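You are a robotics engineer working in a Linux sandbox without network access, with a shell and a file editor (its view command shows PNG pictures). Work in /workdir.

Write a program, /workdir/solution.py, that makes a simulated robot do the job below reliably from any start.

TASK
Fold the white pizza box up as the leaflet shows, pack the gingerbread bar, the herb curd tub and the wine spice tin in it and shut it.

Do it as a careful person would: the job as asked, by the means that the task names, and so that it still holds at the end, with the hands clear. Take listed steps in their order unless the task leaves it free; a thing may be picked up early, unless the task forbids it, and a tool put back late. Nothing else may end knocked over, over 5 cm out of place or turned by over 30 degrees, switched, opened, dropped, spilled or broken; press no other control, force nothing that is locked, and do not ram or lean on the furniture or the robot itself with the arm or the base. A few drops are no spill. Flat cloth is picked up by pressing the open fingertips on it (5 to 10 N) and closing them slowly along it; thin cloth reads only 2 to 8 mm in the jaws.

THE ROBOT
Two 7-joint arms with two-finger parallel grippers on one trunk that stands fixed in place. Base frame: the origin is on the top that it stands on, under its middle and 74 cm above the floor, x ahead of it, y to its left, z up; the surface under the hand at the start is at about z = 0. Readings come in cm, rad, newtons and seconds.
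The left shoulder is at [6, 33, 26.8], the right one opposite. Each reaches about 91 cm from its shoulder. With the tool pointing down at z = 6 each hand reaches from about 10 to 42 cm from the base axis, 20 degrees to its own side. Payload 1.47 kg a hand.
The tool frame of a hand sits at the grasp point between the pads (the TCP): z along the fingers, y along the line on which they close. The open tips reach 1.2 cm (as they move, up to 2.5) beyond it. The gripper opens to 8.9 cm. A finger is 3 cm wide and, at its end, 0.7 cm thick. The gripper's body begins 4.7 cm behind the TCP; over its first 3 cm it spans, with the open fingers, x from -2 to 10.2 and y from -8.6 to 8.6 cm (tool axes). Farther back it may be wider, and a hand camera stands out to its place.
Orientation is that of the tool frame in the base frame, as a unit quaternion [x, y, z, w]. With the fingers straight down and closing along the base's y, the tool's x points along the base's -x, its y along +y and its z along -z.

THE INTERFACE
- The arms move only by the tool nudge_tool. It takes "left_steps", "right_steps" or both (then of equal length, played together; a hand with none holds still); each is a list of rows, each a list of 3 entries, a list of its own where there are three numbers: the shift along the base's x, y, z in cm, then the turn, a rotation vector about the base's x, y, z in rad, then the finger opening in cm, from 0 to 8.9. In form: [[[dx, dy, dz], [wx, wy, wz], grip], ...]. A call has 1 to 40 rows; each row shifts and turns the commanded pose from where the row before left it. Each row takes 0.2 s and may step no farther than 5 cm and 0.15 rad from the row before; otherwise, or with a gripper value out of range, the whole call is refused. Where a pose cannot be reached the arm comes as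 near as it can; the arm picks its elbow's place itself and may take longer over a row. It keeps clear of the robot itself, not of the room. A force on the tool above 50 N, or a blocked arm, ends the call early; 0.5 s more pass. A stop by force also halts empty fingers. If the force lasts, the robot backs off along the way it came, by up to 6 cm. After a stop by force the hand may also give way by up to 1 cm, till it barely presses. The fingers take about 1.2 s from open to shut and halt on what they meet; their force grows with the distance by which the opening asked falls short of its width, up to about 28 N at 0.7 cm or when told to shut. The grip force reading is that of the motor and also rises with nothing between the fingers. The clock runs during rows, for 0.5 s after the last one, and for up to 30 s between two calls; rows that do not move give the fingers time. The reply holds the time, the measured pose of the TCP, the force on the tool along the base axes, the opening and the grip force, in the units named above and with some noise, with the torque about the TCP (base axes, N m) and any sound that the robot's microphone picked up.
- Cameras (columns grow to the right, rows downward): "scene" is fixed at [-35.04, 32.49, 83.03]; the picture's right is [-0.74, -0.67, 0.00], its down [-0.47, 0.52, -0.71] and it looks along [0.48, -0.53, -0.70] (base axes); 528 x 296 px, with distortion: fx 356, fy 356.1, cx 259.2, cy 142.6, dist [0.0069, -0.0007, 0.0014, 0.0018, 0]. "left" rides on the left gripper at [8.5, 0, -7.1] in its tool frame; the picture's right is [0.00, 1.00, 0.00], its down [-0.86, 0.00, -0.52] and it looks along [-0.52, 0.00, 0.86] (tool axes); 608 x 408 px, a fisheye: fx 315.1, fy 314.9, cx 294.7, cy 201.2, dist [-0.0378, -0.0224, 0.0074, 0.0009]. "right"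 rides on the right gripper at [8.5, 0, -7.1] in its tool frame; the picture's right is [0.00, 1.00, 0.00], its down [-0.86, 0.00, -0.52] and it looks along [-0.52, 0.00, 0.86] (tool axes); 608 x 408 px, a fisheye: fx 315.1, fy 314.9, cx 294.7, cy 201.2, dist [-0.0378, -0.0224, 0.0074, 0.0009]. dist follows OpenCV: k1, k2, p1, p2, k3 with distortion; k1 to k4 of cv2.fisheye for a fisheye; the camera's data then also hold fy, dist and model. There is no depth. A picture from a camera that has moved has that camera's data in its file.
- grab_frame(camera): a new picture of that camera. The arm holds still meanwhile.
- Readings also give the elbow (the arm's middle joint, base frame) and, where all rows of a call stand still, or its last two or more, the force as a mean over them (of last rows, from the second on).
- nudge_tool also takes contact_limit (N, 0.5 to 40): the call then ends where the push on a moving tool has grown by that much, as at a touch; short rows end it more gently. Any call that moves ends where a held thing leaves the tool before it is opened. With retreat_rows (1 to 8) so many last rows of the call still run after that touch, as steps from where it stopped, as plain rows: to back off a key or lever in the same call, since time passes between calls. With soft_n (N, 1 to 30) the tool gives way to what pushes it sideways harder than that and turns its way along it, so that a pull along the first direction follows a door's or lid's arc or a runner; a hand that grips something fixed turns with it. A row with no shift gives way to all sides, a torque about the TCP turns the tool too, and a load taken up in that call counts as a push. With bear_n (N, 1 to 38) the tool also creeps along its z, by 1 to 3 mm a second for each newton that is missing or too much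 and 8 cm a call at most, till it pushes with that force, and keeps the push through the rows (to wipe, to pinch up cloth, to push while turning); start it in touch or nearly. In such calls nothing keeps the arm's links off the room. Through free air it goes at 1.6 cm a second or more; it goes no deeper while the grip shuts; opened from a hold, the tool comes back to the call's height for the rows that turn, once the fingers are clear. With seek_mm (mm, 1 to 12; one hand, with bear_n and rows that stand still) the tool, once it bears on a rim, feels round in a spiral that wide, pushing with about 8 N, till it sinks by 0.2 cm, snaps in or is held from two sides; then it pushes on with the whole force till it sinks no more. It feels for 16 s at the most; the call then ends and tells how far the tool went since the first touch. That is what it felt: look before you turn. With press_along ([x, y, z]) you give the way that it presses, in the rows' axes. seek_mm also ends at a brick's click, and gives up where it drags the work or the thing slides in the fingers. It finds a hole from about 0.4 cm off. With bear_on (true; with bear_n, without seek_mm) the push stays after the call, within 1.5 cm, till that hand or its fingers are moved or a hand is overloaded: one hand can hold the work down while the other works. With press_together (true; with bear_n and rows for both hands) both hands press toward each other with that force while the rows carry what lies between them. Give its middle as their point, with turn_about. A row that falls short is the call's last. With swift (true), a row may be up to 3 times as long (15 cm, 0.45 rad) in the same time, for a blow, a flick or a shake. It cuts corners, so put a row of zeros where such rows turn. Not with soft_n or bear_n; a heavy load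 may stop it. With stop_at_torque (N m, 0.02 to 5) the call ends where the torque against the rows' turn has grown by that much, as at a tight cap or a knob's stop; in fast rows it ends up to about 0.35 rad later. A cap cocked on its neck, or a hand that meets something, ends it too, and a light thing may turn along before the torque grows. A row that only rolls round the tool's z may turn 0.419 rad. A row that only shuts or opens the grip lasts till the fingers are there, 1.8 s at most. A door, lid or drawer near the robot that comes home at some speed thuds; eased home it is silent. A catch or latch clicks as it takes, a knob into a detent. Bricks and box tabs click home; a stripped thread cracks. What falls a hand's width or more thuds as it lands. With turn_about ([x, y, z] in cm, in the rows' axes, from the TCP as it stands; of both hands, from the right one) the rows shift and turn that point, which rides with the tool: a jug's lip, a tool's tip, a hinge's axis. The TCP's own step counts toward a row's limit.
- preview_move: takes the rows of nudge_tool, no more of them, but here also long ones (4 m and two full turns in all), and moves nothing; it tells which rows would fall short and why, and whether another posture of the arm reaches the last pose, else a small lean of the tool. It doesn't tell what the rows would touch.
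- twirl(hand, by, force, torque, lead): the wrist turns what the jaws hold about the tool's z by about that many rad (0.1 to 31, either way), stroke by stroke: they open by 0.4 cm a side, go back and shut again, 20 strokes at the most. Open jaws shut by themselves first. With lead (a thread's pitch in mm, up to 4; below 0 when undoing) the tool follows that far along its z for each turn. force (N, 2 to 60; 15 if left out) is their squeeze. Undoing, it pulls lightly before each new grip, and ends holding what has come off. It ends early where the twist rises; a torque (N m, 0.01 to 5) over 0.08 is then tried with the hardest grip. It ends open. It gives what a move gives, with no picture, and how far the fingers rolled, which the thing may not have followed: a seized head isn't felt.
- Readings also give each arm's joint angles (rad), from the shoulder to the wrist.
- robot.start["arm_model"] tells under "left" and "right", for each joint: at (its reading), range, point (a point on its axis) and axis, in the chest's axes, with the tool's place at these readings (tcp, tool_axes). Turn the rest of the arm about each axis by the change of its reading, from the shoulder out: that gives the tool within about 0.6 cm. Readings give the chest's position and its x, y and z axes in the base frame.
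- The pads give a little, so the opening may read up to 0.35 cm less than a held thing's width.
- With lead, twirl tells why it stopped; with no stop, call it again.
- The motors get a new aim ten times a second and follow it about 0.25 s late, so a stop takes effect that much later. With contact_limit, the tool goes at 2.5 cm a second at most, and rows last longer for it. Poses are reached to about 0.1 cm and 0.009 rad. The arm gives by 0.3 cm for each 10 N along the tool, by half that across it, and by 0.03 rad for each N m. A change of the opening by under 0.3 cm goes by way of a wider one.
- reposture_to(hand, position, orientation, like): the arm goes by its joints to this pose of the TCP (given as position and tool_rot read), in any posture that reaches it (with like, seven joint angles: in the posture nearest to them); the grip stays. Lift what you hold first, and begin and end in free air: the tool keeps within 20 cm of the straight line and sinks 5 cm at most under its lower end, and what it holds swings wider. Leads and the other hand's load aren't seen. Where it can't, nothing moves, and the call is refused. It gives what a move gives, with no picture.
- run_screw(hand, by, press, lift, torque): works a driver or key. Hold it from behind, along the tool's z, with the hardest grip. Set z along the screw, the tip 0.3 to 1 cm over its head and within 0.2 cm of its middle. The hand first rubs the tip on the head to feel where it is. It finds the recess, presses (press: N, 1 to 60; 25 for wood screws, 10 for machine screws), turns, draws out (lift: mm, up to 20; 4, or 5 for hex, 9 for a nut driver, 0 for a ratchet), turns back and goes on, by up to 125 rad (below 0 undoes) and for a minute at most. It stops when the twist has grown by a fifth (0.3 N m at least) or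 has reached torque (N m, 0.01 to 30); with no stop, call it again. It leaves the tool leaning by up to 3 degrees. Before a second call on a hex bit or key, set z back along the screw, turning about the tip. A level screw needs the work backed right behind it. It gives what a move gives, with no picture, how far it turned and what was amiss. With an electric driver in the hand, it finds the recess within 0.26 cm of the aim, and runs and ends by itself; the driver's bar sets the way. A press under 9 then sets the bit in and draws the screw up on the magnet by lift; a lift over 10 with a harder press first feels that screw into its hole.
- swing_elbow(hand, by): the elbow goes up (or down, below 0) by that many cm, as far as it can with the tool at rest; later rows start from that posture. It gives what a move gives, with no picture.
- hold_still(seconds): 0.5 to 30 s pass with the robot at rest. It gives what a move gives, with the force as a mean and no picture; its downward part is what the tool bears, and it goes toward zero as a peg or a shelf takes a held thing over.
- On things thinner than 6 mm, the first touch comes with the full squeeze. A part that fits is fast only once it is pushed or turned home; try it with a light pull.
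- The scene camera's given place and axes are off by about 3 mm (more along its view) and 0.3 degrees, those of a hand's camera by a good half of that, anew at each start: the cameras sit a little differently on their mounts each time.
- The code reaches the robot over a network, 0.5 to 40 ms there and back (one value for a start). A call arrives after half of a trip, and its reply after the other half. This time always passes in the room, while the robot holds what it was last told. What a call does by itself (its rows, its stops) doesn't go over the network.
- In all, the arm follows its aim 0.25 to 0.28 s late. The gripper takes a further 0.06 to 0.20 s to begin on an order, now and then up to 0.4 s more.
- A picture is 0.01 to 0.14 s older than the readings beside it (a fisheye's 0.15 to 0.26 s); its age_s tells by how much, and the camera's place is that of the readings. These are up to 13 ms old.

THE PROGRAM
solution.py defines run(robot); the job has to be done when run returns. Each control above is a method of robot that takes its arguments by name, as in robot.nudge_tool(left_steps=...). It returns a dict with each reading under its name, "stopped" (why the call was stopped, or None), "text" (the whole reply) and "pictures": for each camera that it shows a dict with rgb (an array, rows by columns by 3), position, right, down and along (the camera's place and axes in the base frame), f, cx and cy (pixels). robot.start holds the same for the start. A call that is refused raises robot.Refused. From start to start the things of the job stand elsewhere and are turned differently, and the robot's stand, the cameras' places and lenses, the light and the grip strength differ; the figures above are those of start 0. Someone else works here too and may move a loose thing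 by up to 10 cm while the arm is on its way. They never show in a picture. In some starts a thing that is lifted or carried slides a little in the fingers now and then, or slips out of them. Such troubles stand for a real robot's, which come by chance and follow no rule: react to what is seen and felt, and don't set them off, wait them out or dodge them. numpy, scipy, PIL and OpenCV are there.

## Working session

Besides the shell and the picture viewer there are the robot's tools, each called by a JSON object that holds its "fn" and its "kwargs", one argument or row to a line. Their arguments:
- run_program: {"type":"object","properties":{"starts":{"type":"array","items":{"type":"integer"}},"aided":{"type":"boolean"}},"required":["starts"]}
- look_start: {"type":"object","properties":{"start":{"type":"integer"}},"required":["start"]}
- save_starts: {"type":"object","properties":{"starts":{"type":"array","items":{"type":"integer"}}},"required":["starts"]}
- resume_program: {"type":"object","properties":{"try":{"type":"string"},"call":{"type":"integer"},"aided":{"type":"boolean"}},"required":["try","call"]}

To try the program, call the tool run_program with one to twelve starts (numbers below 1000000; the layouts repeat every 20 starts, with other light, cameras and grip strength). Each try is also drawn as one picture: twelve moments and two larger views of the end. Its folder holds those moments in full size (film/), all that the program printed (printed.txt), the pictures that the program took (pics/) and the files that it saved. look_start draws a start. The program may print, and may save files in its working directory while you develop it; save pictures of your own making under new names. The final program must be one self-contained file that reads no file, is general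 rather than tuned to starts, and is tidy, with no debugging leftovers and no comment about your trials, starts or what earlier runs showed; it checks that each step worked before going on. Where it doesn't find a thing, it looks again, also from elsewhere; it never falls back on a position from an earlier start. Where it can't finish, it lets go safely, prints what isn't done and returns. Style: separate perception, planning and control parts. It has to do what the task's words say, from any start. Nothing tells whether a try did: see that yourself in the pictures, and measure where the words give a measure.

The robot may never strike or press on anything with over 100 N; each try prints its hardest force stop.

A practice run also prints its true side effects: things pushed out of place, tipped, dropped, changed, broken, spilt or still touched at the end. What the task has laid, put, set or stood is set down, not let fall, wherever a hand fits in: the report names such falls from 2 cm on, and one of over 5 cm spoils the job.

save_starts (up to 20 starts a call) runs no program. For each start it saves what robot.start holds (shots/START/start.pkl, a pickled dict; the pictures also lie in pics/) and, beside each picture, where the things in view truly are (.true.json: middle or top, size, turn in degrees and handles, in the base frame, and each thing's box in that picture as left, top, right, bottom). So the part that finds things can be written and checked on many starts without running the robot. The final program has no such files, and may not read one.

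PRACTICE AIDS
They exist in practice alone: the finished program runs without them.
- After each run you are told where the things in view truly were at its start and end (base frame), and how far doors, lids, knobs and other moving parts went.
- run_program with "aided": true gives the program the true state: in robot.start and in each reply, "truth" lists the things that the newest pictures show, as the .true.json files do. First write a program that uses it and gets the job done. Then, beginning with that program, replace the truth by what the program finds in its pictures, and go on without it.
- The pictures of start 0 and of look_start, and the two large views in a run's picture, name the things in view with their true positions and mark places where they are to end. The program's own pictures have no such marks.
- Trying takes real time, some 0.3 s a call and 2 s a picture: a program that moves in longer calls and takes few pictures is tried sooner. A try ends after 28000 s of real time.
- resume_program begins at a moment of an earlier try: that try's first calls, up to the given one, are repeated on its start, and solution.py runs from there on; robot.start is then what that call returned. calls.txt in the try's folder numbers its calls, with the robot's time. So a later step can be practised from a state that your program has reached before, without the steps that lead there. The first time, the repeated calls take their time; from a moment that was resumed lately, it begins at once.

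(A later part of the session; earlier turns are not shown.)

```bash
cd /workdir; cat src/50_planner.py
```

```text
# ======================================================================================
# Planning: where the box is to lie, which hand does what, and how the hands get there
# ======================================================================================

CLASH = 20.0


def penalty(gap, wanted):
    """The cost of a gap that is narrower than wanted; one that closes costs a CLASH more."""
    return 5 * np.maximum(wanted - gap, 0) ** 2 + CLASH * (gap < 0.1)


def beyond(value, soft, hard):
    """The cost of a value that passes a soft limit on its way to a hard one."""
    share = (value - soft) / (hard - soft)
    return 3 * np.maximum(share, 0) ** 2 + CLASH * (share > 1)


def ball_gap(first, second):
    """The least gap between two sets of balls, each given as centres and radii."""
    (a, a_radii), (b, b_radii) = first, second
    square = ((a * a).sum(-1)[..., :, None] + (b * b).sum(-1)[..., None, :]
              - 2 * a @ np.swapaxes(b, -1, -2))
    return (np.sqrt(np.abs(square)) - np.add.outer(a_radii, b_radii)).min((-1, -2))


def merged(balls):
    """One set of balls from the sets of several moments."""
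    centres, radii = balls
    return centres.reshape(*centres.shape[:-3], -1, 3), np.tile(radii, centres.shape[-3])


def swept(ways):
    """The balls that a hand fills at any of these ways."""
    centres, radii = hand_balls([way.grip for way in ways])
    return merged((apply(np.array([way.pose for way in ways]), centres), radii))


class Clearance:
    """Rates postures of the arms and places of the box: 0 is easy, and CLASH or more won't do."""

    def __init__(self, world, arms):
        self.world, self.arms = world, arms

    @staticmethod
    def strain(joints):
        """The cost of joints near their limits, and of a wrist that is nearly straight."""
        _, _, _, elbow, roll, pitch, turn = np.moveaxis(np.abs(joints), -1, 0)
        return (beyond(elbow, 2.85, 3.08) + beyond(roll, 1.7, 2.4) + beyond(turn, 2.6, 2.95)
                + beyond(pitch, 0.5, 0.2) + beyond(pitch, 2.1, 2.6))

    def in_room(self, hand, balls):
        """The cost of an arm's balls against the room and the robot's own stand."""
        (centres, radii), room = balls, self.world.room

        def gap(distance, part=slice(None)):
            return (distance(centres[..., part, :]) - radii[part]).min(-1)

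        return (beyond(length((centres[..., Arm.WRIST, :] - self.arms[hand].shoulder)[..., :2]), 14, 9)
                + penalty(gap(room.leaflet_gap), 2) + penalty(gap(room.wall_gap), 2)
                + penalty(gap(room.mast_gap), 1.5) + penalty(gap(room.pedestal_gap, Arm.BEFORE_ELBOW), 1.5)
                + penalty(gap(lambda points: points[..., 2], Arm.BEHIND_FINGERS), 1))

    def track(self, hand, ways, frames=np.eye(4)):
        """The cost of a run of ways, carried by each of the frames, and the balls at each way."""
        poses = frames[..., None, :, :] @ np.array([way.pose for way in ways])
        return self.run(hand, poses, [way.grip for way in ways])

    def run(self, hand, poses, grips):
        """The cost of going through a run of poses, and the balls at each of them."""
        joints, reached = self.arms[hand].solve(poses)
        balls = self.arms[hand].balls(joints, grips)
        cost = self.strain(joints) + self.in_room(hand, balls) + 3 * CLASH * ~reached
        jump = np.abs(np.diff(joints, axis=-2)).max((-1, -2), initial=0)
        return cost.max(-1) + CLASH * (jump > 2.6), balls

    def box_gap(self, balls):
        (centres, radii), box = balls, self.world.box
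        if box is None:
            return np.full(centres.shape[:-2], np.inf)
        return (box.gap(apply(np.linalg.inv(box.frame), centres)) - radii).min(-1)

    def among_things(self, balls, but=None):
        """The cost of balls against the box and the loose goods, leaving out one of these."""
        return penalty(self.box_gap(balls), 1) + sum(
            penalty(ball_gap(balls, good_balls(*each)), 0.8) for each in self.world.goods(but))

    def within_box(self, motion, shapes):
        """The cost of a motion against the panels that it is not meant to touch."""
        centres, radii = balls = swept(motion.keys)
        gaps = [(shape.gap(centres, motion.touches) - radii).min() for shape in shapes]
        if isinstance(motion, Press):
            gaps += [ball_gap(balls, good_balls(*each)) for each in self.world.packed.items()]
        return penalty(min(gaps) + 0.4, 0.9)

    def lying(self, shape, frames):
        """The cost of the box against the room, and its outline as balls, for each frame.

        Card that lies flat slides under the robot's stand, but nothing may meet the leaflet.
        """
        room, outline = self.world.room, shape.outline()
        points = apply(frames, outline)
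        stand, raised = np.minimum(room.mast_gap(points), room.pedestal_gap(points)), outline[:, 2] > 0.8
        cost = (penalty(np.minimum(room.leaflet_gap(points), room.wall_gap(points)).min(-1), 1.5)
                + penalty(stand[..., raised].min(-1, initial=9), 1.5)
                + 0.1 * np.maximum(-stand.min(-1), 0) + 3 * ~room.on_top(points).all(-1))
        return cost, (points, np.full(len(outline), 0.8))

    def intruders(self, balls):
        """For each loose good, whether these balls come too near it."""
        flags = [ball_gap(balls, good_balls(*each)) < 0.7 for each in self.world.goods()]
        return np.stack(flags, -1) if flags else np.zeros(balls[0].shape[:-2] + (0,), bool)


def crowding(balls):
    """The cost of the balls of one hand or two against each other."""
    return penalty(ball_gap(*balls), 1.5) if len(balls) == 2 else np.zeros(balls[0][0].shape[:-2])


Slide = namedtuple("Slide", "cost cast places balls")
Plan = namedtuple("Plan", "cost cast slide in_the_way balls")


class Stager:
    """Chooses for a step its cast and the box's place, and how the box is slid there.

    Places are chosen from a grid before the robot, with an eye to the steps that are to follow.
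    """

    SLIDE_COST = 4.0
    PARK_COST = 2.0
    GRID = grid(np.arange(12, 35, 2), np.arange(-24, 29, 4), np.arange(0, 360, 15))

    def __init__(self, clearance):
        self.clearance, self.world = clearance, clearance.world
        self.ratings, self.failures = {}, []

    def plan(self, step, later, may_slide, toll=lambda: 0):
        """Later is a list of the steps to come, each with the box as it will find it.

        Toll gives any further cost of the step with the box where the world then has it.
        """
        box = self.world.box
        places = box.place[None]
        costs, casts = self._rate(step, box, places)
        best, slide = 0, None
        if may_slide and box.ajar > 45:
            ahead = self._ahead(later)
            efforts = self._effort(places, self.GRID)[0]
            totals = self._rating(step, box) + ahead + efforts + self._setback(step, self.GRID)
            here = self._setback(step, places)[0] + toll() + ahead[efforts.argmin()]
            if costs[0] + here > totals.min():
                short = np.argsort(totals)[:60]
                places = np.vstack([places, self.GRID[short]])
                costs, casts = self._rate(step, box, places)
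                others = ahead[short] + self._setback(step, places[1:])
                best, slide = self._choose(places, costs + np.r_[here, others], toll)
        frame = on_table(places[best])
        balls = [self.clearance.lying(box.folded(shape), frame)[1] for shape in step.shapes]
        balls += [swept([key.carried(frame) for key in motion.keys]) for _, motion in casts[best]]
        balls += slide.balls if slide else []
        flags = np.any([self.clearance.intruders(each) for each in balls], 0)
        return Plan(costs[best] + (slide.cost if slide else 0), casts[best], slide,
                    [good for (good, _), flag in zip(self.world.goods(), flags) if flag], balls)

    def _effort(self, starts, goals):
        """What it costs at least to slide the box from each start to each goal."""
        offsets = goals - starts[:, None]
        return self.SLIDE_COST + 0.025 * length(offsets[..., :2]) + 0.012 * np.abs(wrap(offsets[..., 2]))

    def _rating(self, step, box):
        """The cost of a step at each place of the grid; the box turns far only with its lid up."""
        if step.name not in self.ratings:
            near = np.abs(wrap(self.GRID[:, 2] - box.place[2])) <= (135 if box.height_of("flap") > 6 else 50)
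            near[near] = self.clearance.lying(box, on_table(self.GRID[near]))[0] < CLASH
            self.ratings[step.name] = np.full(len(self.GRID), 10 * CLASH)
            self.ratings[step.name][near] = self._rate(step, box, self.GRID[near])[0]
        return self.ratings[step.name]

    def _ahead(self, later):
        """For each place of the grid, the least cost of all later steps from there."""
        ahead = np.zeros(len(self.GRID))
        for step, box in reversed(later):
            ahead = ahead + self._rating(step, box)
            if box.ajar > 45:
                goals = np.argsort(ahead)[:100]
                ahead = np.minimum(ahead, (self._effort(self.GRID, self.GRID[goals]) + ahead[goals]).min(1))
        return ahead

    def _choose(self, places, costs, toll):
        """The index of the best place, the first being the present one, and the slide to it."""
        totals = costs + self._effort(places[:1], places)[0]
        best, slide, least, rated = 0, None, costs[0], []
        for index in np.argsort(totals[1:]) + 1:
            fresh = all(np.abs((places[index] - each) / (5, 5, 10)).max() > 1 for each in rated)
            if totals[index] < least and fresh:
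                rated.append(places[index])
                candidate = self._slide(places[index])
                with self.world.supposing(places[index]):
                    total = totals[index] + candidate.cost + toll()
                if total < least:
                    best, slide, least = index, candidate, total
        return best, slide

    def failed(self, step):
        """Notes that a step went wrong, so that it is next tried at another place."""
        self.failures.append((step.name, self.world.box.place))

    def _setback(self, step, places):
        costs = np.zeros(len(places))
        for place in [place for name, place in self.failures if name == step.name]:
            costs += 2.5 * (self._effort(place[None], places)[0] < self.SLIDE_COST + 0.2)
        return costs

    def _rate(self, step, box, places):
        """For each place, the cost of the best cast of a step, and that cast.

        The two arms are tested against each other only where all else is hopeful.
        """
        clearance, frames = self.clearance, on_table(places)
        shapes = [box.folded(shape) for shape in step.shapes]
        lying = [clearance.lying(shape, frames) for shape in shapes]
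        covered = np.any([clearance.intruders(balls) for _, balls in lying], 0)
        casts, cast_costs = self._handy(step.casts, shapes)
        tracks, met = {}, {}
        for role in {role for cast in casts for role in cast}:
            tracks[role], balls = clearance.track(role[0], role[1].keys, frames)
            met[role] = covered | clearance.intruders(merged(balls))
        bounds = cast_costs[:, None] + np.max([cost for cost, _ in lying], 0) + [
            sum(tracks[role] for role in cast) + self.PARK_COST * np.any([met[role] for role in cast], 0).sum(-1)
            for cast in casts]
        costs, chosen = np.full(len(places), np.inf), bounds.argmin(0)
        hopeful = (bounds < bounds.min() + 8) | (np.arange(len(places)) == 0)
        for index in np.argsort(bounds.min(1)):
            at = np.flatnonzero(hopeful[index] & (bounds[index] < costs - 0.1))
            if len(at):
                exact = bounds[index, at] + crowding([merged(clearance.track(hand, motion.keys, frames[at])[1])
                                                      for hand, motion in casts[index]])
                chosen[at[exact < costs[at]]] = index
                costs[at] = np.minimum(costs[at], exact)
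        return np.where(np.isinf(costs), bounds.min(0) + CLASH, costs), [casts[index] for index in chosen]

    def _handy(self, casts, shapes):
        """The casts whose hands best fit the box and each other, and their costs at any place."""
        motions = {motion for cast in casts for _, motion in cast}
        own = {motion: motion.cost + self.clearance.within_box(motion, shapes) for motion in motions}
        hands = {motion: swept(motion.keys) for motion in motions}
        costs = np.array([sum(own[motion] for _, motion in cast) for cast in casts])
        kept = costs + [crowding([hands[motion] for _, motion in cast]) for cast in casts] < costs.min() + 6
        kept |= not kept.any()
        return list(itertools.compress(casts, kept)), costs[kept]

    def _slide(self, goal):
        """The best way to slide the box to a place, straight or in a bow."""
        clearance, box = self.clearance, self.world.box
        share = np.linspace(0, 1, 13)[:, None]
        bows = grid((0, -4, 4), (0, -8, 8), (0, -15, 15))
        offset = np.r_[goal[:2] - box.place[:2], wrap(goal[2] - box.place[2])]
        paths = box.place + share * offset + bows[:, None] * np.sin(np.pi * share)
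        lying, (outlines, radii) = clearance.lying(box, on_table(paths))
        costs = (np.maximum(lying - lying[:, :1], 0).max(1) + np.abs(bows) @ (0.04, 0.04, 0.02)
                 + self.PARK_COST * clearance.intruders((outlines, radii)).any(1).sum(-1))
        kept = np.argsort(costs)[:3]
        frames = on_table(paths[kept, ::3])
        casts, cast_costs = self._handy(sliding_casts(box, offset[2]), [box])
        tracks, arms = {}, {}
        for role in {role for cast in casts for role in cast}:
            hand, motion = role
            ends = clearance.track(hand, motion.keys, frames[0, [0, -1]])[0].max()
            along, arms[role] = clearance.run(hand, frames @ motion.keys[-1].pose, 0)
            tracks[role] = np.maximum(ends, along)
        totals = [costs[kept] + cost + sum(tracks[role] for role in cast)
                  + crowding([arms[role] for role in cast]).max(1) for cast, cost in zip(casts, cast_costs)]
        cast, path = np.unravel_index(np.argmin(totals), np.shape(totals))
        return Slide(totals[cast][path], casts[cast], paths[kept[path]], [merged((outlines[kept[path]], radii))])


Route = namedtuple("Route", "cost lift postures drop balls")
Pick = namedtuple("Pick", "cost hand turn pitch")
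Carry = namedtuple("Carry", "cost pick hover grasp path release")


class Router:
    """Finds the ways of one hand through the air, past any balls that stand for the other arm."""

    LOW, HIGH = 3.2, 6.0
    BESIDE = np.vstack([grid((-26, -19, 19, 26), (-12, -2, 8), [0]), grid((-9, 0, 9), [-18], [0])])
    DETOUR = vec(0.5, 0.7, 0, 0.7, 0.6, 0.7, 0)

    def __init__(self, clearance):
        self.clearance, self.world, self.arms = clearance, clearance.world, clearance.arms

    def _passing(self, hand, balls, obstacles=(), but=None):
        return (self.clearance.in_room(hand, balls) + self.clearance.among_things(balls, but)
                + sum(penalty(ball_gap(balls, each), 2.5) for each in obstacles))

    def routes(self, hand, joints, start, goal, obstacles):
        """Routes, the best first: straight to lift, by the joints to drop, and straight to goal.

        Where no single swing of the joints is free, it is made in two, by way of another posture.
        """
        arm, grip = self.arms[hand], max(start.grip, goal.grip)
        (rising, lifts, firsts), (sinking, drops, lasts) = (
            self._legs(hand, end, grip, obstacles) for end in (start, goal))
        firsts[0] = joints
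        swing = partial(self._swing, hand, grip, obstacles)
        costs = rising[:, None] + swing(firsts[:, None], lasts) + sinking
        options = [(costs[a, b], a, b, [lasts[b]]) for a, b in np.ndindex(costs.shape)]
        if costs.min() > 5:
            share = np.random.default_rng(0).uniform(-1, 1, (150, 7))
            vias = (firsts[1] + lasts[1]) / 2 + share * (self.DETOUR + np.abs(firsts[1] - lasts[1]) / 2)
            vias[:, 2] = 0
            vias = vias[(vias[:, 3] > 0.5) & (vias[:, 5] > 0.5) & (Clearance.strain(vias) < 1)]
            out = rising[:, None] + swing(firsts[:, None], vias)
            back = sinking[:, None] + swing(vias, lasts[:, None])
            options += [(1 + out[a, v] + back[b, v], a, b, [vias[v], lasts[b]])
                        for v, (a, b) in enumerate(zip(out.argmin(0), back.argmin(0)))]
        routes = []
        for cost, a, b, postures in sorted(options, key=lambda option: option[0])[:8]:
            path = np.linspace([firsts[a], *postures[:-1]], postures, 10).reshape(-1, 7)
            routes.append(Route(cost, lifts[a], postures, drops[b], merged(arm.balls(path, grip))))
        return routes

    def _legs(self, hand, end, grip, obstacles):
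        """Ways that lie straight off the end of a route, with their costs and their postures."""
        outward = np.sign(self.arms[hand].shoulder[1]) * Y
        offsets = np.array([0 * Z, 8 * Z, 18 * Z, 8 * Z + 12 * outward, 10 * Z - 8 * X, 10 * Z + 8 * X])
        poses = np.array([between(end.pose, end.shifted(offset).pose, 4) for offset in offsets])
        costs, balls = self.clearance.run(hand, poses, grip)
        costs += 0.05 * length(offsets) + self._passing(hand, balls, obstacles).max(1)
        costs[0] = 0
        return costs, [end.shifted(offset) for offset in offsets], self.arms[hand].solve(poses[:, -1])[0]

    def _swing(self, hand, grip, obstacles, first, last):
        """The cost of going evenly from the joint angles first to those of last."""
        arm, path = self.arms[hand], np.linspace(first, last, 15)
        tips = arm.links(path)[1][..., :3, 3]
        chord = unit(tips[-1] - tips[0])
        off_line = length(np.cross(tips - tips[0], chord)).max(0)
        sag = np.minimum(tips[0], tips[-1])[..., 2] - tips[..., 2].min(0)
        costs = self._passing(hand, arm.balls(path[1:], grip), obstacles)
        return (costs.max(0) + costs.mean(0) - costs[-1] + 0.1 * np.abs(last - first).max(-1)
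                + (beyond(off_line, 15, 20) + beyond(sag, 3, 5)) / 4)

    def viewpoint(self, hand, joints, target, obstacles):
        """A way from which the hand's camera looks down on a target from the hand's own side."""
        side = np.sign(self.arms[hand].shoulder[1])
        offsets = grid((0, -5, 5, 10, 16), (22, 16, 10, 0, -10, 30, 40, 50), (45, 52))
        ways = [viewing(target + offset * (1, side, 1), target, top) for top in (X, -X, Y, -Y) for offset in offsets]
        poses = np.array([way.pose for way in ways])
        costs, (centres, radii) = self.clearance.run(hand, poses[:, None], 0)
        costs += self._passing(hand, (centres[:, 0], radii + 1.5), obstacles)
        costs += 0.25 * np.abs(self.arms[hand].solve(poses)[0] - joints).max(-1)
        return ways[np.argmin(costs + np.tile(0.12 * length(offsets - offsets[0]), 4))]

    def picks(self, good):
        """The handy ways to take hold of a good where it stands, the best first."""
        place, picks = self.world.loose[good], []
        turns = np.arange(0, 360, 180 if good is BAR else 15)
        frames = on_table(place + np.outer(turns, Z))
        for hand, pitch in itertools.product(HANDS, (0, -12, 12, -24, 24)):
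            grasp = grasp_on(good, pitch).opened(good.width + 2.5)
            costs, balls = self.clearance.track(hand, [grasp.shifted(7 * Z), grasp], frames)
            costs = costs + self.clearance.among_things(merged(balls), good) + abs(pitch) / 30
            costs += 0.02 * length(place[:2] - self.arms[hand].shoulder[:2])
            picks += [Pick(cost, hand, turn, pitch) for cost, turn in zip(costs, turns)]
        best = {}
        for pick in sorted(picks):
            best.setdefault((pick.hand, pick.pitch, pick.turn // 120), pick)
        return [pick for pick in best.values() if pick.cost < min(picks).cost + 5]

    def _room_at(self, good, spots, needed):
        """The cost of standing a good at each spot, clear of the needed balls."""
        room, box = self.world.room, self.world.box
        balls = spots[:, None] * (1, 1, 0) + Z, vec(good.length / 2)
        others = [good_balls(*each) for each in self.world.goods(good)]
        others += [self.clearance.lying(box, box.frame)[1], room.stand_balls(), *needed]
        gaps = np.min([ball_gap(balls, each) for each in others] + [room.leaflet_gap(balls[0][:, 0]) - 8], 0)
        return penalty(gaps / 3, 1.5) + CLASH * ~room.on_top(spots, 8)

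    def parking_spots(self, good, needed):
        """Free spots far out on the good's side of the table."""
        place = self.world.loose[good]
        spots = grid(np.arange(14, 55, 4), np.sign(place[1]) * np.arange(24, 62, 4), [0])
        reach = np.min([length(spots - arm.shoulder * (1, 1, 0)) for arm in self.arms.values()], 0)
        costs = (self._room_at(good, spots, needed) + beyond(reach, 28, 20)
                 + 0.1 * np.maximum(52 - np.abs(spots[:, 1]), 0) + 0.02 * length(spots - place * (1, 1, 0)))
        return spots[np.argsort(costs)[:4]]

    def carry(self, good, picks, goals, floor):
        """The best way to carry a good to one of the goals; it is lifted no higher than needed."""
        def least(pick, goal):
            end = grasp_on(good, pick.pitch).carried(on_table(goal))
            return pick.cost + self.clearance.track(pick.hand, [end])[0]

        hopeful = sorted(itertools.product(picks, goals), key=lambda pair: least(*pair))[:12]
        return min((self._carry(good, *pair, floor) for pair in hopeful), key=lambda carry: carry.cost)

    def packing(self, good, picks):
        """The carry into the box, or else to a spot beside it from which that is easier."""
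        box = self.world.box
        direct = self.carry(good, picks, [box.to_base(good.berth + turn * Z) for turn in (0, 180)], CARD)
        if direct.cost < 9:
            return direct
        spots = np.array([box.to_base(spot) for spot in self.BESIDE])
        costs = self._room_at(good, spots, []) + CLASH * (length((spots - self.world.loose[good])[:, :2]) < 3)
        costs += np.min([self.clearance.track(hand, [grasp_on(good, 0)], on_table(spots + turn * Z))[0]
                         for hand in HANDS for turn in (0, 180)], 0)
        goals = [spot + turn * Z for spot in spots[costs < min(costs.min() + 2, 9)] for turn in (0, 180)]
        relay = self.carry(good, picks, goals, 0.0) if goals else direct
        return relay if relay.cost + 5 < direct.cost else direct

    def parking(self, good, picks, needed):
        goals = [spot + yaw * Z for spot in self.parking_spots(good, needed) for yaw in range(0, 360, 90)]
        return self.carry(good, picks, goals, 0.0)

    def _carry(self, good, pick, goal, floor):
        start = self.world.loose[good] + pick.turn * Z
        share, turn = np.linspace(0, 1, 25)[:, None], wrap(goal[2] - start[2])
        bows = grid((0, -7, 7, -15, 15, -25, 25), (0.6, 1, 1.7), (turn, turn - np.copysign(360, turn)))
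        chord = (goal - start) * (1, 1, 0)
        width, timing, turns = bows.T[..., None, None]
        paths = (start + share * chord + width * np.sin(np.pi * share ** timing) * unit(np.cross(Z, chord))
                 + turns * np.clip(1.5 * share ** timing - 0.1, 0, 1) * Z)
        frames, grasp = shift(self.LOW * Z) @ on_table(paths), grasp_on(good, pick.pitch)
        rim = good_rim(good)
        near = self.clearance.box_gap((apply(frames, rim), 0)) < 2.5
        frames[..., 2, 3] += (self.HIGH - self.LOW) * maximum_filter1d(near, 3, axis=1)
        costs, balls = self.clearance.run(pick.hand, frames @ grasp.pose, good.width)
        load, room = apply(frames, rim), self.world.room
        passing = (self._passing(pick.hand, balls, but=good) + penalty(self.clearance.box_gap((load, 0)), 0.7)
                   + penalty(np.minimum.reduce([room.leaflet_gap(load), room.mast_gap(load),
                                                room.pedestal_gap(load)]).min(-1), 2))
        costs = pick.cost + costs + passing.max(1) + np.abs(bows - Y) @ (0.04, 0.1, 0.005) + 0.1 * near.sum(1)
        best = costs.argmin()
        first = grasp.carried(on_table(start))
        return Carry(costs[best], pick, first.shifted(7 * Z).opened(good.width + 2.5), first,
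                     [grasp.carried(frame).opened(0) for frame in frames[best]],
                     grasp.carried(shift(floor * Z) @ on_table(paths[best, -1])))
```

```bash
cd /workdir; cat src/40_motions.py
```

```text
# ======================================================================================
# Planning: what one hand can do to the box, in the box frame
# ======================================================================================

class Motion:
    """Its keys are the ways that span it, from the one it hovers at to the one it leaves at.

    It may touch the panels in touches, and cost is what speaks against it at any place.
    """
    keys = ()
    touches = ()
    cost = 0.0


def slope(angle):
    """The direction that rises from Y by this angle."""
    return vec(0, cos(angle), sin(angle))


def lid_point(back, lid, along, inward=0.0):
    """A point so far along the lid from its hinge, and so far off its inner face."""
    return (vec(0, END_Y, CARD / 2) + WALL * slope(back) + along * slope(back + lid)
            + inward * slope(back + lid + 90))


def finger_corner(point, rotation, toward):
    """The way that puts on a point the wide edge of the closed fingers that faces a direction."""
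    return tip_at(point, rotation, along=FINGER_THICKNESS * np.sign(rotation[:, 1] @ toward))


class Press(Motion):
    """Closed fingers that hold a flat panel down."""

    def __init__(self, x, y, camera, lean=0 * Z, cost=0.0):
        rotation = down(camera, lean)
        lowest = PAD_HALF_WIDTH * abs(rotation[2, 0]) + FINGER_THICKNESS * abs(rotation[2, 1])
        self.contact = tip_at(vec(x, y, CARD + lowest), rotation)
        self.keys = [self.contact.backed(8), self.contact]
        self.cost = cost + length(lean) / 40


class PadStroke(Motion):
    """The pad of the outer finger at a panel's free edge, in the plane across a hinge."""

    def __init__(self, hinge, outward, camera):
        self.hinge, self.outward = hinge, outward
        self.rotation = down(camera, 6 * outward)

    def at(self, out, up, grip):
        along = np.sign(self.rotation[:, 1] @ self.outward) * grip / 2
        return tip_at(self.hinge + out * self.outward + up * Z, self.rotation, grip, along=along)


class Peel(PadStroke):
    """Pushes on the edge of a flat panel and lifts it by friction, which breaks its crease.

    The arc lists the angles that the edge goes through, with the slack that it is given there.
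    """

    def __init__(self, hinge, outward, camera, reach, grip, push, arc, touches):
        super().__init__(hinge, outward, camera)
        self.reach, self.grip, self.push, self.arc, self.touches = reach, grip, push, arc, touches
        self.start = reach + 0.9
        self.keys = [self.at(self.start, 8, grip), self.at(self.start, 0, grip),
                     self.lift(reach - 1, 0)[-1], self.at(self.start, 8, grip)]

    def lift(self, out, up):
        return [self.at((out + slack) * cos(angle), up + (out + slack) * sin(angle), self.grip)
                for angle, slack in self.arc]

    def leave(self):
        return [self.at(self.reach - 0.9, 3.8, self.grip), self.at(self.start, 3.6, self.grip)]


def side_peel(sx, y, camera):
    arc = ((4, 0), (14, -0.1), (28, -0.1), (42, -0.05), (52, 0))
    return Peel(vec(sx * SIDE_X, y, 0), sx * X, camera, WALL, 4.5, 14, arc, [side_of(sx)])


def front_peel(x, camera):
    arc = ((3, 0), (10, 0), (20, 0.05), (30, 0.1), (40, 0.15), (50, 0.25), (60, 0.3))
    return Peel(vec(x, -13.85, 0), -Y, camera, 5.15, 5.0, 12, arc, FRONT)


class SideFold(PadStroke):
    """Takes a lifted side far past upright, so that it springs back to upright."""

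    def __init__(self, sx, y, camera):
        super().__init__(vec(sx * SIDE_X, y, 0), sx * X, camera)
        self.touches = [side_of(sx), ear_of(sx, -1), ear_of(sx, 1)]
        self.rise = [self.at(out, up, 3.5) for out, up in (
            (5.6, 0.55), (4.6, 0.55), (4.15, 1.2), (3.75, 1.8), (3.35, 2.3), (2.8, 2.8), (2.1, 3.1))]
        self.rise += [self.face(angle) for angle in (75, 90, 105, 120, 130, 140, 150, 158)]
        self.keys = [self.at(5.7, 8, 3.5), self.rise[0], self.face(90), self.face(165), self.at(1.2, 8, 2.5)]

    def face(self, angle):
        radius = 3.9 + 0.02 * max(angle - 158, 0)
        return self.at(radius * cos(angle) + 0.15 * sin(angle),
                       0.15 + radius * sin(angle) - 0.15 * cos(angle), 2.5)


class EarFold(Motion):
    """Closed fingers that swing an ear far in, so that it springs back to square."""

    def __init__(self, sx, sy, camera):
        self.sx, self.sy, self.rotation = sx, sy, down(camera)
        self.touches = [ear_of(sx, sy), side_of(sx)]
        self.cost = abs(camera @ Y)
        self.swing = [self.at(angle) for angle in range(-68, 164, 11)]
        self.release = [self.at(angle) for angle in (147, 129, 111, 93, 75)]
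        self.keys = [self.swing[0].shifted(6.5 * Z), self.swing[0], self.at(70), self.swing[-1],
                     self.at(75).shifted(6.5 * Z)]

    def at(self, angle):
        along = cos(angle) * self.sy * Y - sin(angle) * self.sx * X
        behind = sin(angle) * self.sy * Y + cos(angle) * self.sx * X
        clear = np.abs(behind @ self.rotation) @ (PAD_HALF_WIDTH, FINGER_THICKNESS, 0) + CARD / 2
        return tip_at(vec(self.sx * SIDE_X, self.sy * EAR_Y, 1.2) + 4 * along + clear * behind, self.rotation)


class FrontRoll(Motion):
    """The narrow side of the closed fingers rolls the front wall over the ears, into its slots."""

    touches = [*FRONT, ear_of(-1, -1), ear_of(1, -1)]

    def __init__(self, sx, tilt):
        def at(x, out, up, lean, edge, tilted=0):
            rotation = down(-Y, -lean * Y + tilted * X)
            return tip_at(vec(sx * x, -END_Y - out, up), rotation, across=edge * PAD_HALF_WIDTH)

        self.cost = abs(tilt) / 40
        self.rise = [at(4.4, out, up, 8, -1, tilt) for out, up in (
            (11.85, 0.45), (9.6, 0.45), (9, 1.8), (8.3, 3.1), (6.6, 5), (4.3, 6.4))]
        self.rise += [at(3, 1.5, 7.2, 8, -1, tilt), at(2, -1, 7.6, 8, -1)]
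        self.roll = [at(1, -2.6, 7.3, 10, -1), at(1, -3.9, 6.4, 12, -1)]
        self.roll += [at(1, out, up, lean, 1) for out, up, lean in (
            (-3.7, 5.7, 12), (-3.6, 4.6, 10), (-3.2, 3.3, 6), (-2.5, 2.3, 2), (-2.6, 1.6, 0),
            (-2.7, 0.8, 0), (-2.6, 0.42, 0))]
        self.shove = [at(1, out, 0.42, 0, 1) for out in (-1.6, -0.8, -0.2, 0.3, 0.8, 1.3)]
        self.leave = [at(1, -2.5, 0.8, 0, 1), at(1, -3.5, 4, 0, 1), at(1, -3.5, 7, 6, 1)]
        self.keys = [self.rise[0].shifted(7 * Z), self.rise[0], self.rise[-1], self.roll[2],
                     self.roll[3], self.roll[-1], self.on_rim(sx, 8)]

    @staticmethod
    def on_rim(x, height):
        return tip_at(vec(x, -8.2, height), down(-Y))


def tilted(way, tilt):
    """A way that rides with the tray as that is tipped onto its front edge."""
    return way.carried(turn_about(-8.8 * Y, X, tilt))


class SideGrip(Motion):
    """Pinches an upright side from above, to slide the box."""

    def __init__(self, sx, y, camera):
        self.grasp = tip_at(vec(sx * SIDE_X, y, 2.2), down(camera))
        self.keys = [self.grasp.shifted(6 * Z).opened(3.5), self.grasp.opened(3.5)]
        self.touches = [side_of(sx)]
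        self.cost = abs(y) / 20


class TrayTilt(Motion):
    """Pinches the front wall to tip the tray, which lifts the flap, and then holds the base."""

    TILT = 20

    def __init__(self, sx, camera):
        fingers = -cos(10) * Z - sin(10) * sx * X
        self.grasp = tip_at(vec(4.5 * sx, -8.3, 1.6), pointing(fingers, camera))
        self.above = self.grasp.shifted(6 * Z).opened(3.5)
        self.press = Press(0, 0, camera, 4 * Y)
        self.keys = [self.above, self.grasp.opened(3.5), tilted(self.grasp, self.TILT), self.press.contact]
        self.touches = FrontRoll.touches


class FlapGrip(Motion):
    """Pinches the flap from its free edge, and with it sets the back wall, the lid and the flap.

    A stance is the three angles. The hand is skewed sideways, so that it passes the other one.
    """

    touches = ["lid", "flap", wing_of(-1), wing_of(1)]

    def __init__(self, skew, camera, capture, stances, tilt=0):
        self.skew, self.camera, self.stances, self.tilt = skew, camera, stances, tilt
        self.opening = 7.0 if tilt else 5.0
        self.capture = capture
        self.grasp = tilted(self.at(capture), tilt)
        self.cost = abs(abs(skew) - 25) / 30
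        self.keys = [self.grasp.backed(7).opened(self.opening), self.grasp.opened(self.opening),
                     *map(self.at, stances), self.at(stances[-1]).backed(7).opened(4)]

    def at(self, stance, slack=0.0):
        back, lid, flap = stance
        edge = slope(back + lid + flap)
        point = (lid_point(back, lid, LID + slack) + (1.2 + 0.75 * abs(sin(self.skew))) * edge
                 + 2 * np.sign(self.skew) * X)
        return tip_at(point, pointing(-cos(self.skew) * edge - sin(self.skew) * X, self.camera))


class WingGrip(Motion):
    """Pinches a wing of the raised lid and rolls it far in."""

    def __init__(self, sx, sense, back, lid, now):
        self.sx, self.sense, self.back, self.lid = sx, sense, back, lid
        self.touches = [wing_of(sx), "lid", "flap"]
        self.cost = 0.3 * (sense > 0)
        first = max(35, now)
        self.grasp = self.at(first)
        self.roll = [self.at(angle) for angle in stages(first, 125, 7)]
        self.release = [self.at(angle) for angle in (110, 95, 80, 68)]
        self.keys = [self.grasp.backed(6).opened(6.5), self.grasp.opened(6.5), self.at(80),
                     self.roll[-1], self.release[-1].backed(7).opened(2.5)]

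    def at(self, angle):
        across = cos(angle) * self.sx * X + sin(angle) * slope(self.back + self.lid + 90)
        fingers = -cos(48) * slope(self.back + self.lid) - sin(48) * across
        point = lid_point(self.back, self.lid, 8.7) + self.sx * WING_X * X + 2.4 * across
        return tip_at(point, pointing(fingers, self.sense * across))


class WingPeg(Motion):
    """One of two closed hands that squeeze the wings and carry the lid until they are inside.

    A stance is the angles of the back wall and the lid, and how far the hands pull ahead of
    them, which keeps the back wall upright so that the wings pass the back ears.
    """

    STANCES = ((55, 30, 0.4), (72, 42, 1.0), (86, 52, 1.6), (90, 62, 2.0), (90, 73, 2.2))

    def __init__(self, sx, back, lid, camera_out, lean):
        self.sx, self.start = sx, (back, lid, 0)
        self.sense, self.cost = (1, abs(lean) / 60) if camera_out else (-1, 0.5 + abs(lean) / 60)
        self.rotation = spin(X, -lean) @ down(self.sense * sx * X, (5 if camera_out else 10) * sx * X)
        self.touches = ["lid", "flap", wing_of(sx), side_of(sx)]
        self.beside = self.at(self.start, 10.8)
        self.keys = [self.beside.shifted(5 * Z), self.beside, self.at(self.start), self.at(self.STANCES[1]),
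                     self.at(self.STANCES[-1], 9.8), self.at(self.STANCES[-1], 9.8).shifted(7 * Z)]

    def at(self, stance, out=7.15):
        back, lid, pull = stance
        point = lid_point(back, lid, 10.5, 2.0) + self.sx * out * X - pull * Y
        return tip_at(point, self.rotation, across=-self.sense * PAD_HALF_WIDTH)


def closing_lid_point(ajar, along, outward=0.0):
    """A point along the lid, and off it, as it stands ajar by an angle on the upright back wall."""
    return vec(0, 8.85, 4.95) + along * slope(180 - ajar) + outward * slope(90 - ajar)


class LidFinger(Motion):
    """Closed fingers that press the lid down."""

    touches = [*LID_CHAIN, wing_of(-1), wing_of(1)]

    def __init__(self, camera, lean, ajar, along):
        self.rotation = down(camera, 12 * Y + lean * X)
        self.ajar, self.along, self.cost = ajar, along, abs(lean) / 20
        self.keys = [self.at(ajar, 5), self.at(min(ajar, 10)), self.at(8, 7)]

    def at(self, ajar, off=0.0):
        lift = PAD_HALF_WIDTH * abs(self.rotation[2, 0]) * Z
        return finger_corner(closing_lid_point(ajar, self.along, off) + lift, self.rotation, -Y)


class FlapFinger(Motion):
    """Closed fingers that fold the flap under the lid and guide it behind the front wall."""

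    touches = ["lid", "flap", *FRONT]

    def __init__(self, camera, lean):
        self.rotation = down(camera, -12 * Y + lean * X)
        self.cost = abs(lean) / 40
        self.keys = [self.at(22, 20, 4), self.at(22, 85), self.at(12, 88),
                     self.at(12, 88).shifted(7 * Z - 5 * Y)]

    def at(self, ajar, droop, off=0.0):
        point = (closing_lid_point(ajar, LID) + 2.9 * slope(180 + droop) + (0.15 + off) * slope(90 + droop)
                 + 1.1 * np.clip((droop - 45) / 40, 0, 1) * Y)
        return finger_corner(np.maximum(point, (-np.inf, -np.inf, 5.7)), self.rotation, Y)


def grasp_on(good, pitch):
    """The way that grips a good, in the good's frame, leaning by pitch toward the camera."""
    height = max(good.grasp_height, 0.3 + PAD_HALF_WIDTH * abs(sin(pitch)))
    point = height * Z + (height - good.height / 2) * np.tan(np.radians(pitch)) * X
    return tip_at(point, down(X, pitch * X), good.width)


class Berthing(Motion):
    """Sets a good down at its berth in the box."""

    def __init__(self, good, turn):
        berth = shift(CARD * Z) @ on_table(good.berth + turn * Z)
        grasp = grasp_on(good, 0).carried(berth).opened(good.width + 0.8)
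        self.keys = [grasp.shifted(7 * Z), grasp]


# ======================================================================================
# Planning: the steps of the leaflet
# ======================================================================================

class Step(namedtuple("Step", "name action casts shapes outcomes doubts")):
    """One thing to do to the box.

    A cast is one choice of (hand, motion) pairs that does it, by the action of that name. Shapes
    are folds that the box goes through, outcomes those it may be left in (the wanted one first),
    and doubts the spreads of the angles that are measured afterwards.
    """


def either_way(workers, helpers):
    return [((hand, worker), (other(hand), helper))
            for worker in workers for helper in helpers for hand in HANDS]


def either_hand(motions):
    return [((hand, motion),) for motion in motions for hand in HANDS]


def holders(spots, leans=(0 * Z,)):
    return [Press(x, y, camera, lean) for x, y in spots for lean in leans for camera in (X, -X, Y, -Y)]


def side_step(sx, box):
    """A flat side is peeled off the table first, with the holder in line with the push."""
    name, casts = side_of(sx), []
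    if box.angles[name] < 9:
        for y in (-4.5, 0, 4.5):
            helpers = holders([(-sx * x, 0.8 * y) for x in (1.5, 3)], [-sx * a * X for a in (8, 18)])
            casts += either_way([side_peel(sx, y, s * Y) for s in SIGNS], helpers)
        return Step(f"lift the {name}", "peel", casts, [{name: 10}, {name: 52}],
                    [{name: 19}, {}], {name: 12})
    for y in (-4.5, 4.5):
        spots = [(-sx * x, -np.sign(y) * across) for x, across in ((5.5, 1), (4.5, 4), (2.5, 5))]
        helpers = holders(spots, [0 * Z, -10 * sx * X, -10 * np.sign(y) * Y])
        casts += either_way([SideFold(sx, y, s * Y) for s in SIGNS], helpers)
    ears = [ear_of(sx, sy) for sy in SIGNS]
    return Step(f"fold up the {name}", "fold_side", casts, [{name: 10}, {name: 60}, {name: 140}],
                [{name: 92, **dict.fromkeys(ears, -40)}, {name: 80}, {name: 55}, {}],
                {name: 10, **dict.fromkeys(ears, 10)})


def ear_step(sx, sy, box):
    name = ear_of(sx, sy)
    workers = [EarFold(sx, sy, camera) for camera in (X, -X, Y, -Y)]
    helpers = holders([(0, -6.5 * sy), (0, -11 * sy), (-4 * sx, -5 * sy), (0, 10 + 12 * (sy > 0))])
    return Step(f"fold in the {name}", "fold_ear", either_way(workers, helpers), [{}],
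                [{name: 82}, {name: 50}, {name: 10}, {}], {name: 12, side_of(sx): 4})


def front_folds(*angles):
    return dict(zip(FRONT, angles))


def front_step(box):
    """The flat front wall is curled first, so that the fingers can get under it."""
    if box.height_of("inner wall") < 0.9:
        casts = [cast for sx in SIGNS for cast in either_way(
            [front_peel(4.4 * sx, s * X) for s in SIGNS], holders([(3.5 * sx, 0), (3.5 * sx, 5)]))]
        return Step("lift the front wall", "peel", casts, [front_folds(5, 40, 0)],
                    [front_folds(2, 8, 8), {}], front_folds(3, 8, 8))
    casts = [cast for sx in SIGNS for cast in either_way(
        [FrontRoll(sx, tilt) for tilt in (-8, 0, 8)],
        holders([(0, 7.5), (-2 * sx, 7.5)], [0 * Z, 10 * Y, 15 * X, -15 * X]))]
    return Step("roll the front wall into its slots", "roll_front", casts,
                [front_folds(10, 0, 0), front_folds(50, 10, 10), front_folds(90, 20, 20)],
                [front_folds(90, 83, 96), front_folds(42, 50, 38), front_folds(30, 15, 15), {}],
                front_folds(8, 8, 8))


def lid_folds(*angles):
    return dict(zip(LID_CHAIN, angles))


def flap_grips(capture, stances, skews, tilt=0):
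    return [FlapGrip(s * skew, camera, capture, stances, tilt)
            for skew in skews for s in SIGNS for camera in (X, -X)]


def lid_holders(y=-3):
    return holders([(-3, y), (3, y)], [0 * Z, -10 * Y, 10 * X, -10 * X])


def lid_step(box):
    """While the lid lies flat, the tray is tipped so that the other hand can take the flap."""
    back, lid, flap = box.stance
    if box.height_of("flap") < 6:
        workers = flap_grips((back - 5, lid - 4, 34), [(25, 8, 15), (42, 8, 8), (60, 8, 0), (36, 6, 0)],
                             (0, 10, 25), TrayTilt.TILT)
        helpers = [TrayTilt(sx, s * X) for sx in SIGNS for s in SIGNS]
        return Step("lift the lid", "lift_lid", either_way(workers, helpers),
                    [lid_folds(6, 0), lid_folds(20, 0), lid_folds(60, 8)],
                    [lid_folds(26, 4, 3), lid_folds(5, 16, 3), {}], lid_folds(12, 6, 10))
    stances = [(40, 8, 0), (60, 8, 0), (78, 8, -4), (92, 10, -8), (52, 8, 0)]
    return Step("raise the back wall and the lid", "raise_lid",
                either_way(flap_grips(box.stance, stances, (10, 25, 40)), lid_holders(-1.5)),
                [{}, lid_folds(60, 8), lid_folds(90, 12)], [lid_folds(40, 6, 0), {}], lid_folds(12, 8, 10))


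def flap_step(box):
    stances = [(56, 48, -10), (38, 20, 30), (35, 14, 75), (34, 14, 115), (38, 19, 60)]
    return Step("crease the lid and fold in the flap", "bend_lid",
                either_way(flap_grips(box.stance, stances, (10, 25, 40)), lid_holders()),
                [{}, lid_folds(56, 48), lid_folds(34, 14)],
                [lid_folds(39, 15, 58), lid_folds(39, 15, 20), {}], lid_folds(8, 8, 15))


def wing_step(sx, box):
    name = wing_of(sx)
    workers = [WingGrip(sx, s, *box.stance[:2], box.angles[name]) for s in SIGNS]
    return Step(f"fold in the {name}", "fold_wing", either_way(workers, lid_holders()), [{}],
                [{name: 64}, {name: 30}, {}], {name: 12, **lid_folds(5, 5)})


def berth_step(good):
    casts = either_hand([Berthing(good, turn) for turn in (0, 180)])
    return Step(f"pack the {good.name}", None, casts, [{}], [{}], {})


def lies_well(good, place, to_come):
    """Tells whether a good at a place in the box frame is inside and leaves the others their room."""
    rim = apply(on_table(place), good_rim(good))
    inside = (np.abs(rim[:, :2] - 0.3 * Y[:2]) < (7.2, 7.7)).all()
    return inside and all((np.abs(rim - each.berth)[:, :2] > (each.length / 2, each.width / 2 + 1.1)).any(1).all()
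                          for each in to_come)


HALF_SHUT = {**lid_folds(85, 66), wing_of(-1): 88, wing_of(1): 88}
SHUT = {**HALF_SHUT, **lid_folds(88, 92, 87)}


def tucked(box):
    return box.ajar < 14 and box.angles["flap"] > 78


def closing_step(box):
    """The lid is lowered until its wings are inside, its flap is tucked in, and it is pressed."""
    if box.ajar > 45:
        pegs = [[WingPeg(sx, *box.stance[:2], camera_out, lean) for camera_out in (True, False)
                 for lean in (-25, -12, 0, 12, 25)] for sx in SIGNS]
        return Step("lower the lid with its wings inside", "lower_lid", either_way(*pegs),
                    [{}, lid_folds(72, 42), HALF_SHUT], [HALF_SHUT, lid_folds(50, 35), {}], lid_folds(8, 12, 12))
    if tucked(box):
        pressers = [LidFinger(camera, lean, box.ajar, 12) for camera in (X, -X) for lean in (-12, 0, 12)]
        return Step("press the lid shut", "press_lid", either_hand(pressers), [{}], [SHUT, {}], lid_folds(4, 6))
    guides = [FlapFinger(s * X, lean) for s in SIGNS for lean in (-20, -10, 0, 10, 20)]
    pressers = [LidFinger(s * X, lean, box.ajar, 5) for s in SIGNS for lean in (-12, 0, 12)]
    return Step("tuck in the flap", "tuck_flap", either_way(guides, pressers), [{}],
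                [lid_folds(87, 83, 87), lid_folds(87, 75, 62), {}, lid_folds(45, 30)], lid_folds(4, 8, 8))


def sliding_casts(box, turn):
    """The box is slid by a side that stands, or else by pressing on it; one hand can't turn it so."""
    standing = [sx for sx in SIGNS if abs(box.angles[side_of(sx)] - 90) < 15]
    if standing:
        return either_hand([SideGrip(sx, y, s * Y) for sx in standing for y in (0, -4, 4) for s in SIGNS])
    sides = [10.5 * sx for sx in SIGNS if box.angles[side_of(sx)] < 5]
    spots = [*itertools.product((-5, 5), (-16, -11, -4, 4, 11, 20)), *itertools.product(sides, (-11, -5, 0, 6))]
    presses = {spot: holders([spot]) for spot in spots}
    casts = [cast for a, b in itertools.combinations(spots, 2) if 11 <= abs(a[1] - b[1]) <= 24
             for cast in either_way(presses[a], presses[b])]
    if abs(turn) < 8:
        casts += either_hand([Press(x, y, camera, cost=2) for x in (-5, 0, 5) for y in (-4, 4)
                              for camera in (X, -X, Y, -Y)])
    return casts


class Task(namedtuple("Task", "name next_step done")):
    """A line of the leaflet: next_step(box) gives what is to do for it, until done(box)."""


def fold_task(name, next_step, least):
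    return Task(f"folding the {name}", next_step, lambda box: box.angles[name] >= least)


FOLDING = [*(fold_task(side_of(sx), partial(side_step, sx), 84) for sx in SIGNS),
           *(fold_task(ear_of(sx, sy), partial(ear_step, sx, sy), 65) for sy in SIGNS for sx in SIGNS),
           Task("rolling the front wall", front_step, lambda box: sum(map(box.angles.get, FRONT)) > 245),
           fold_task("back wall", lid_step, 32),
           fold_task("flap", flap_step, 42),
           *(fold_task(wing_of(sx), partial(wing_step, sx), 48) for sx in SIGNS)]
CLOSING = [Task("tucking the lid in", closing_step, tucked),
           Task("pressing the lid shut", closing_step, lambda box: box.ajar < 5)]


def foreseen(box, tasks):
    """The steps that these tasks will take if all goes well, each with the box as it finds it."""
    steps = []
    for task in tasks:
        while not task.done(box):
            steps.append((task.next_step(box), box))
            box = box.folded(steps[-1][0].outcomes[0])
    return steps
```

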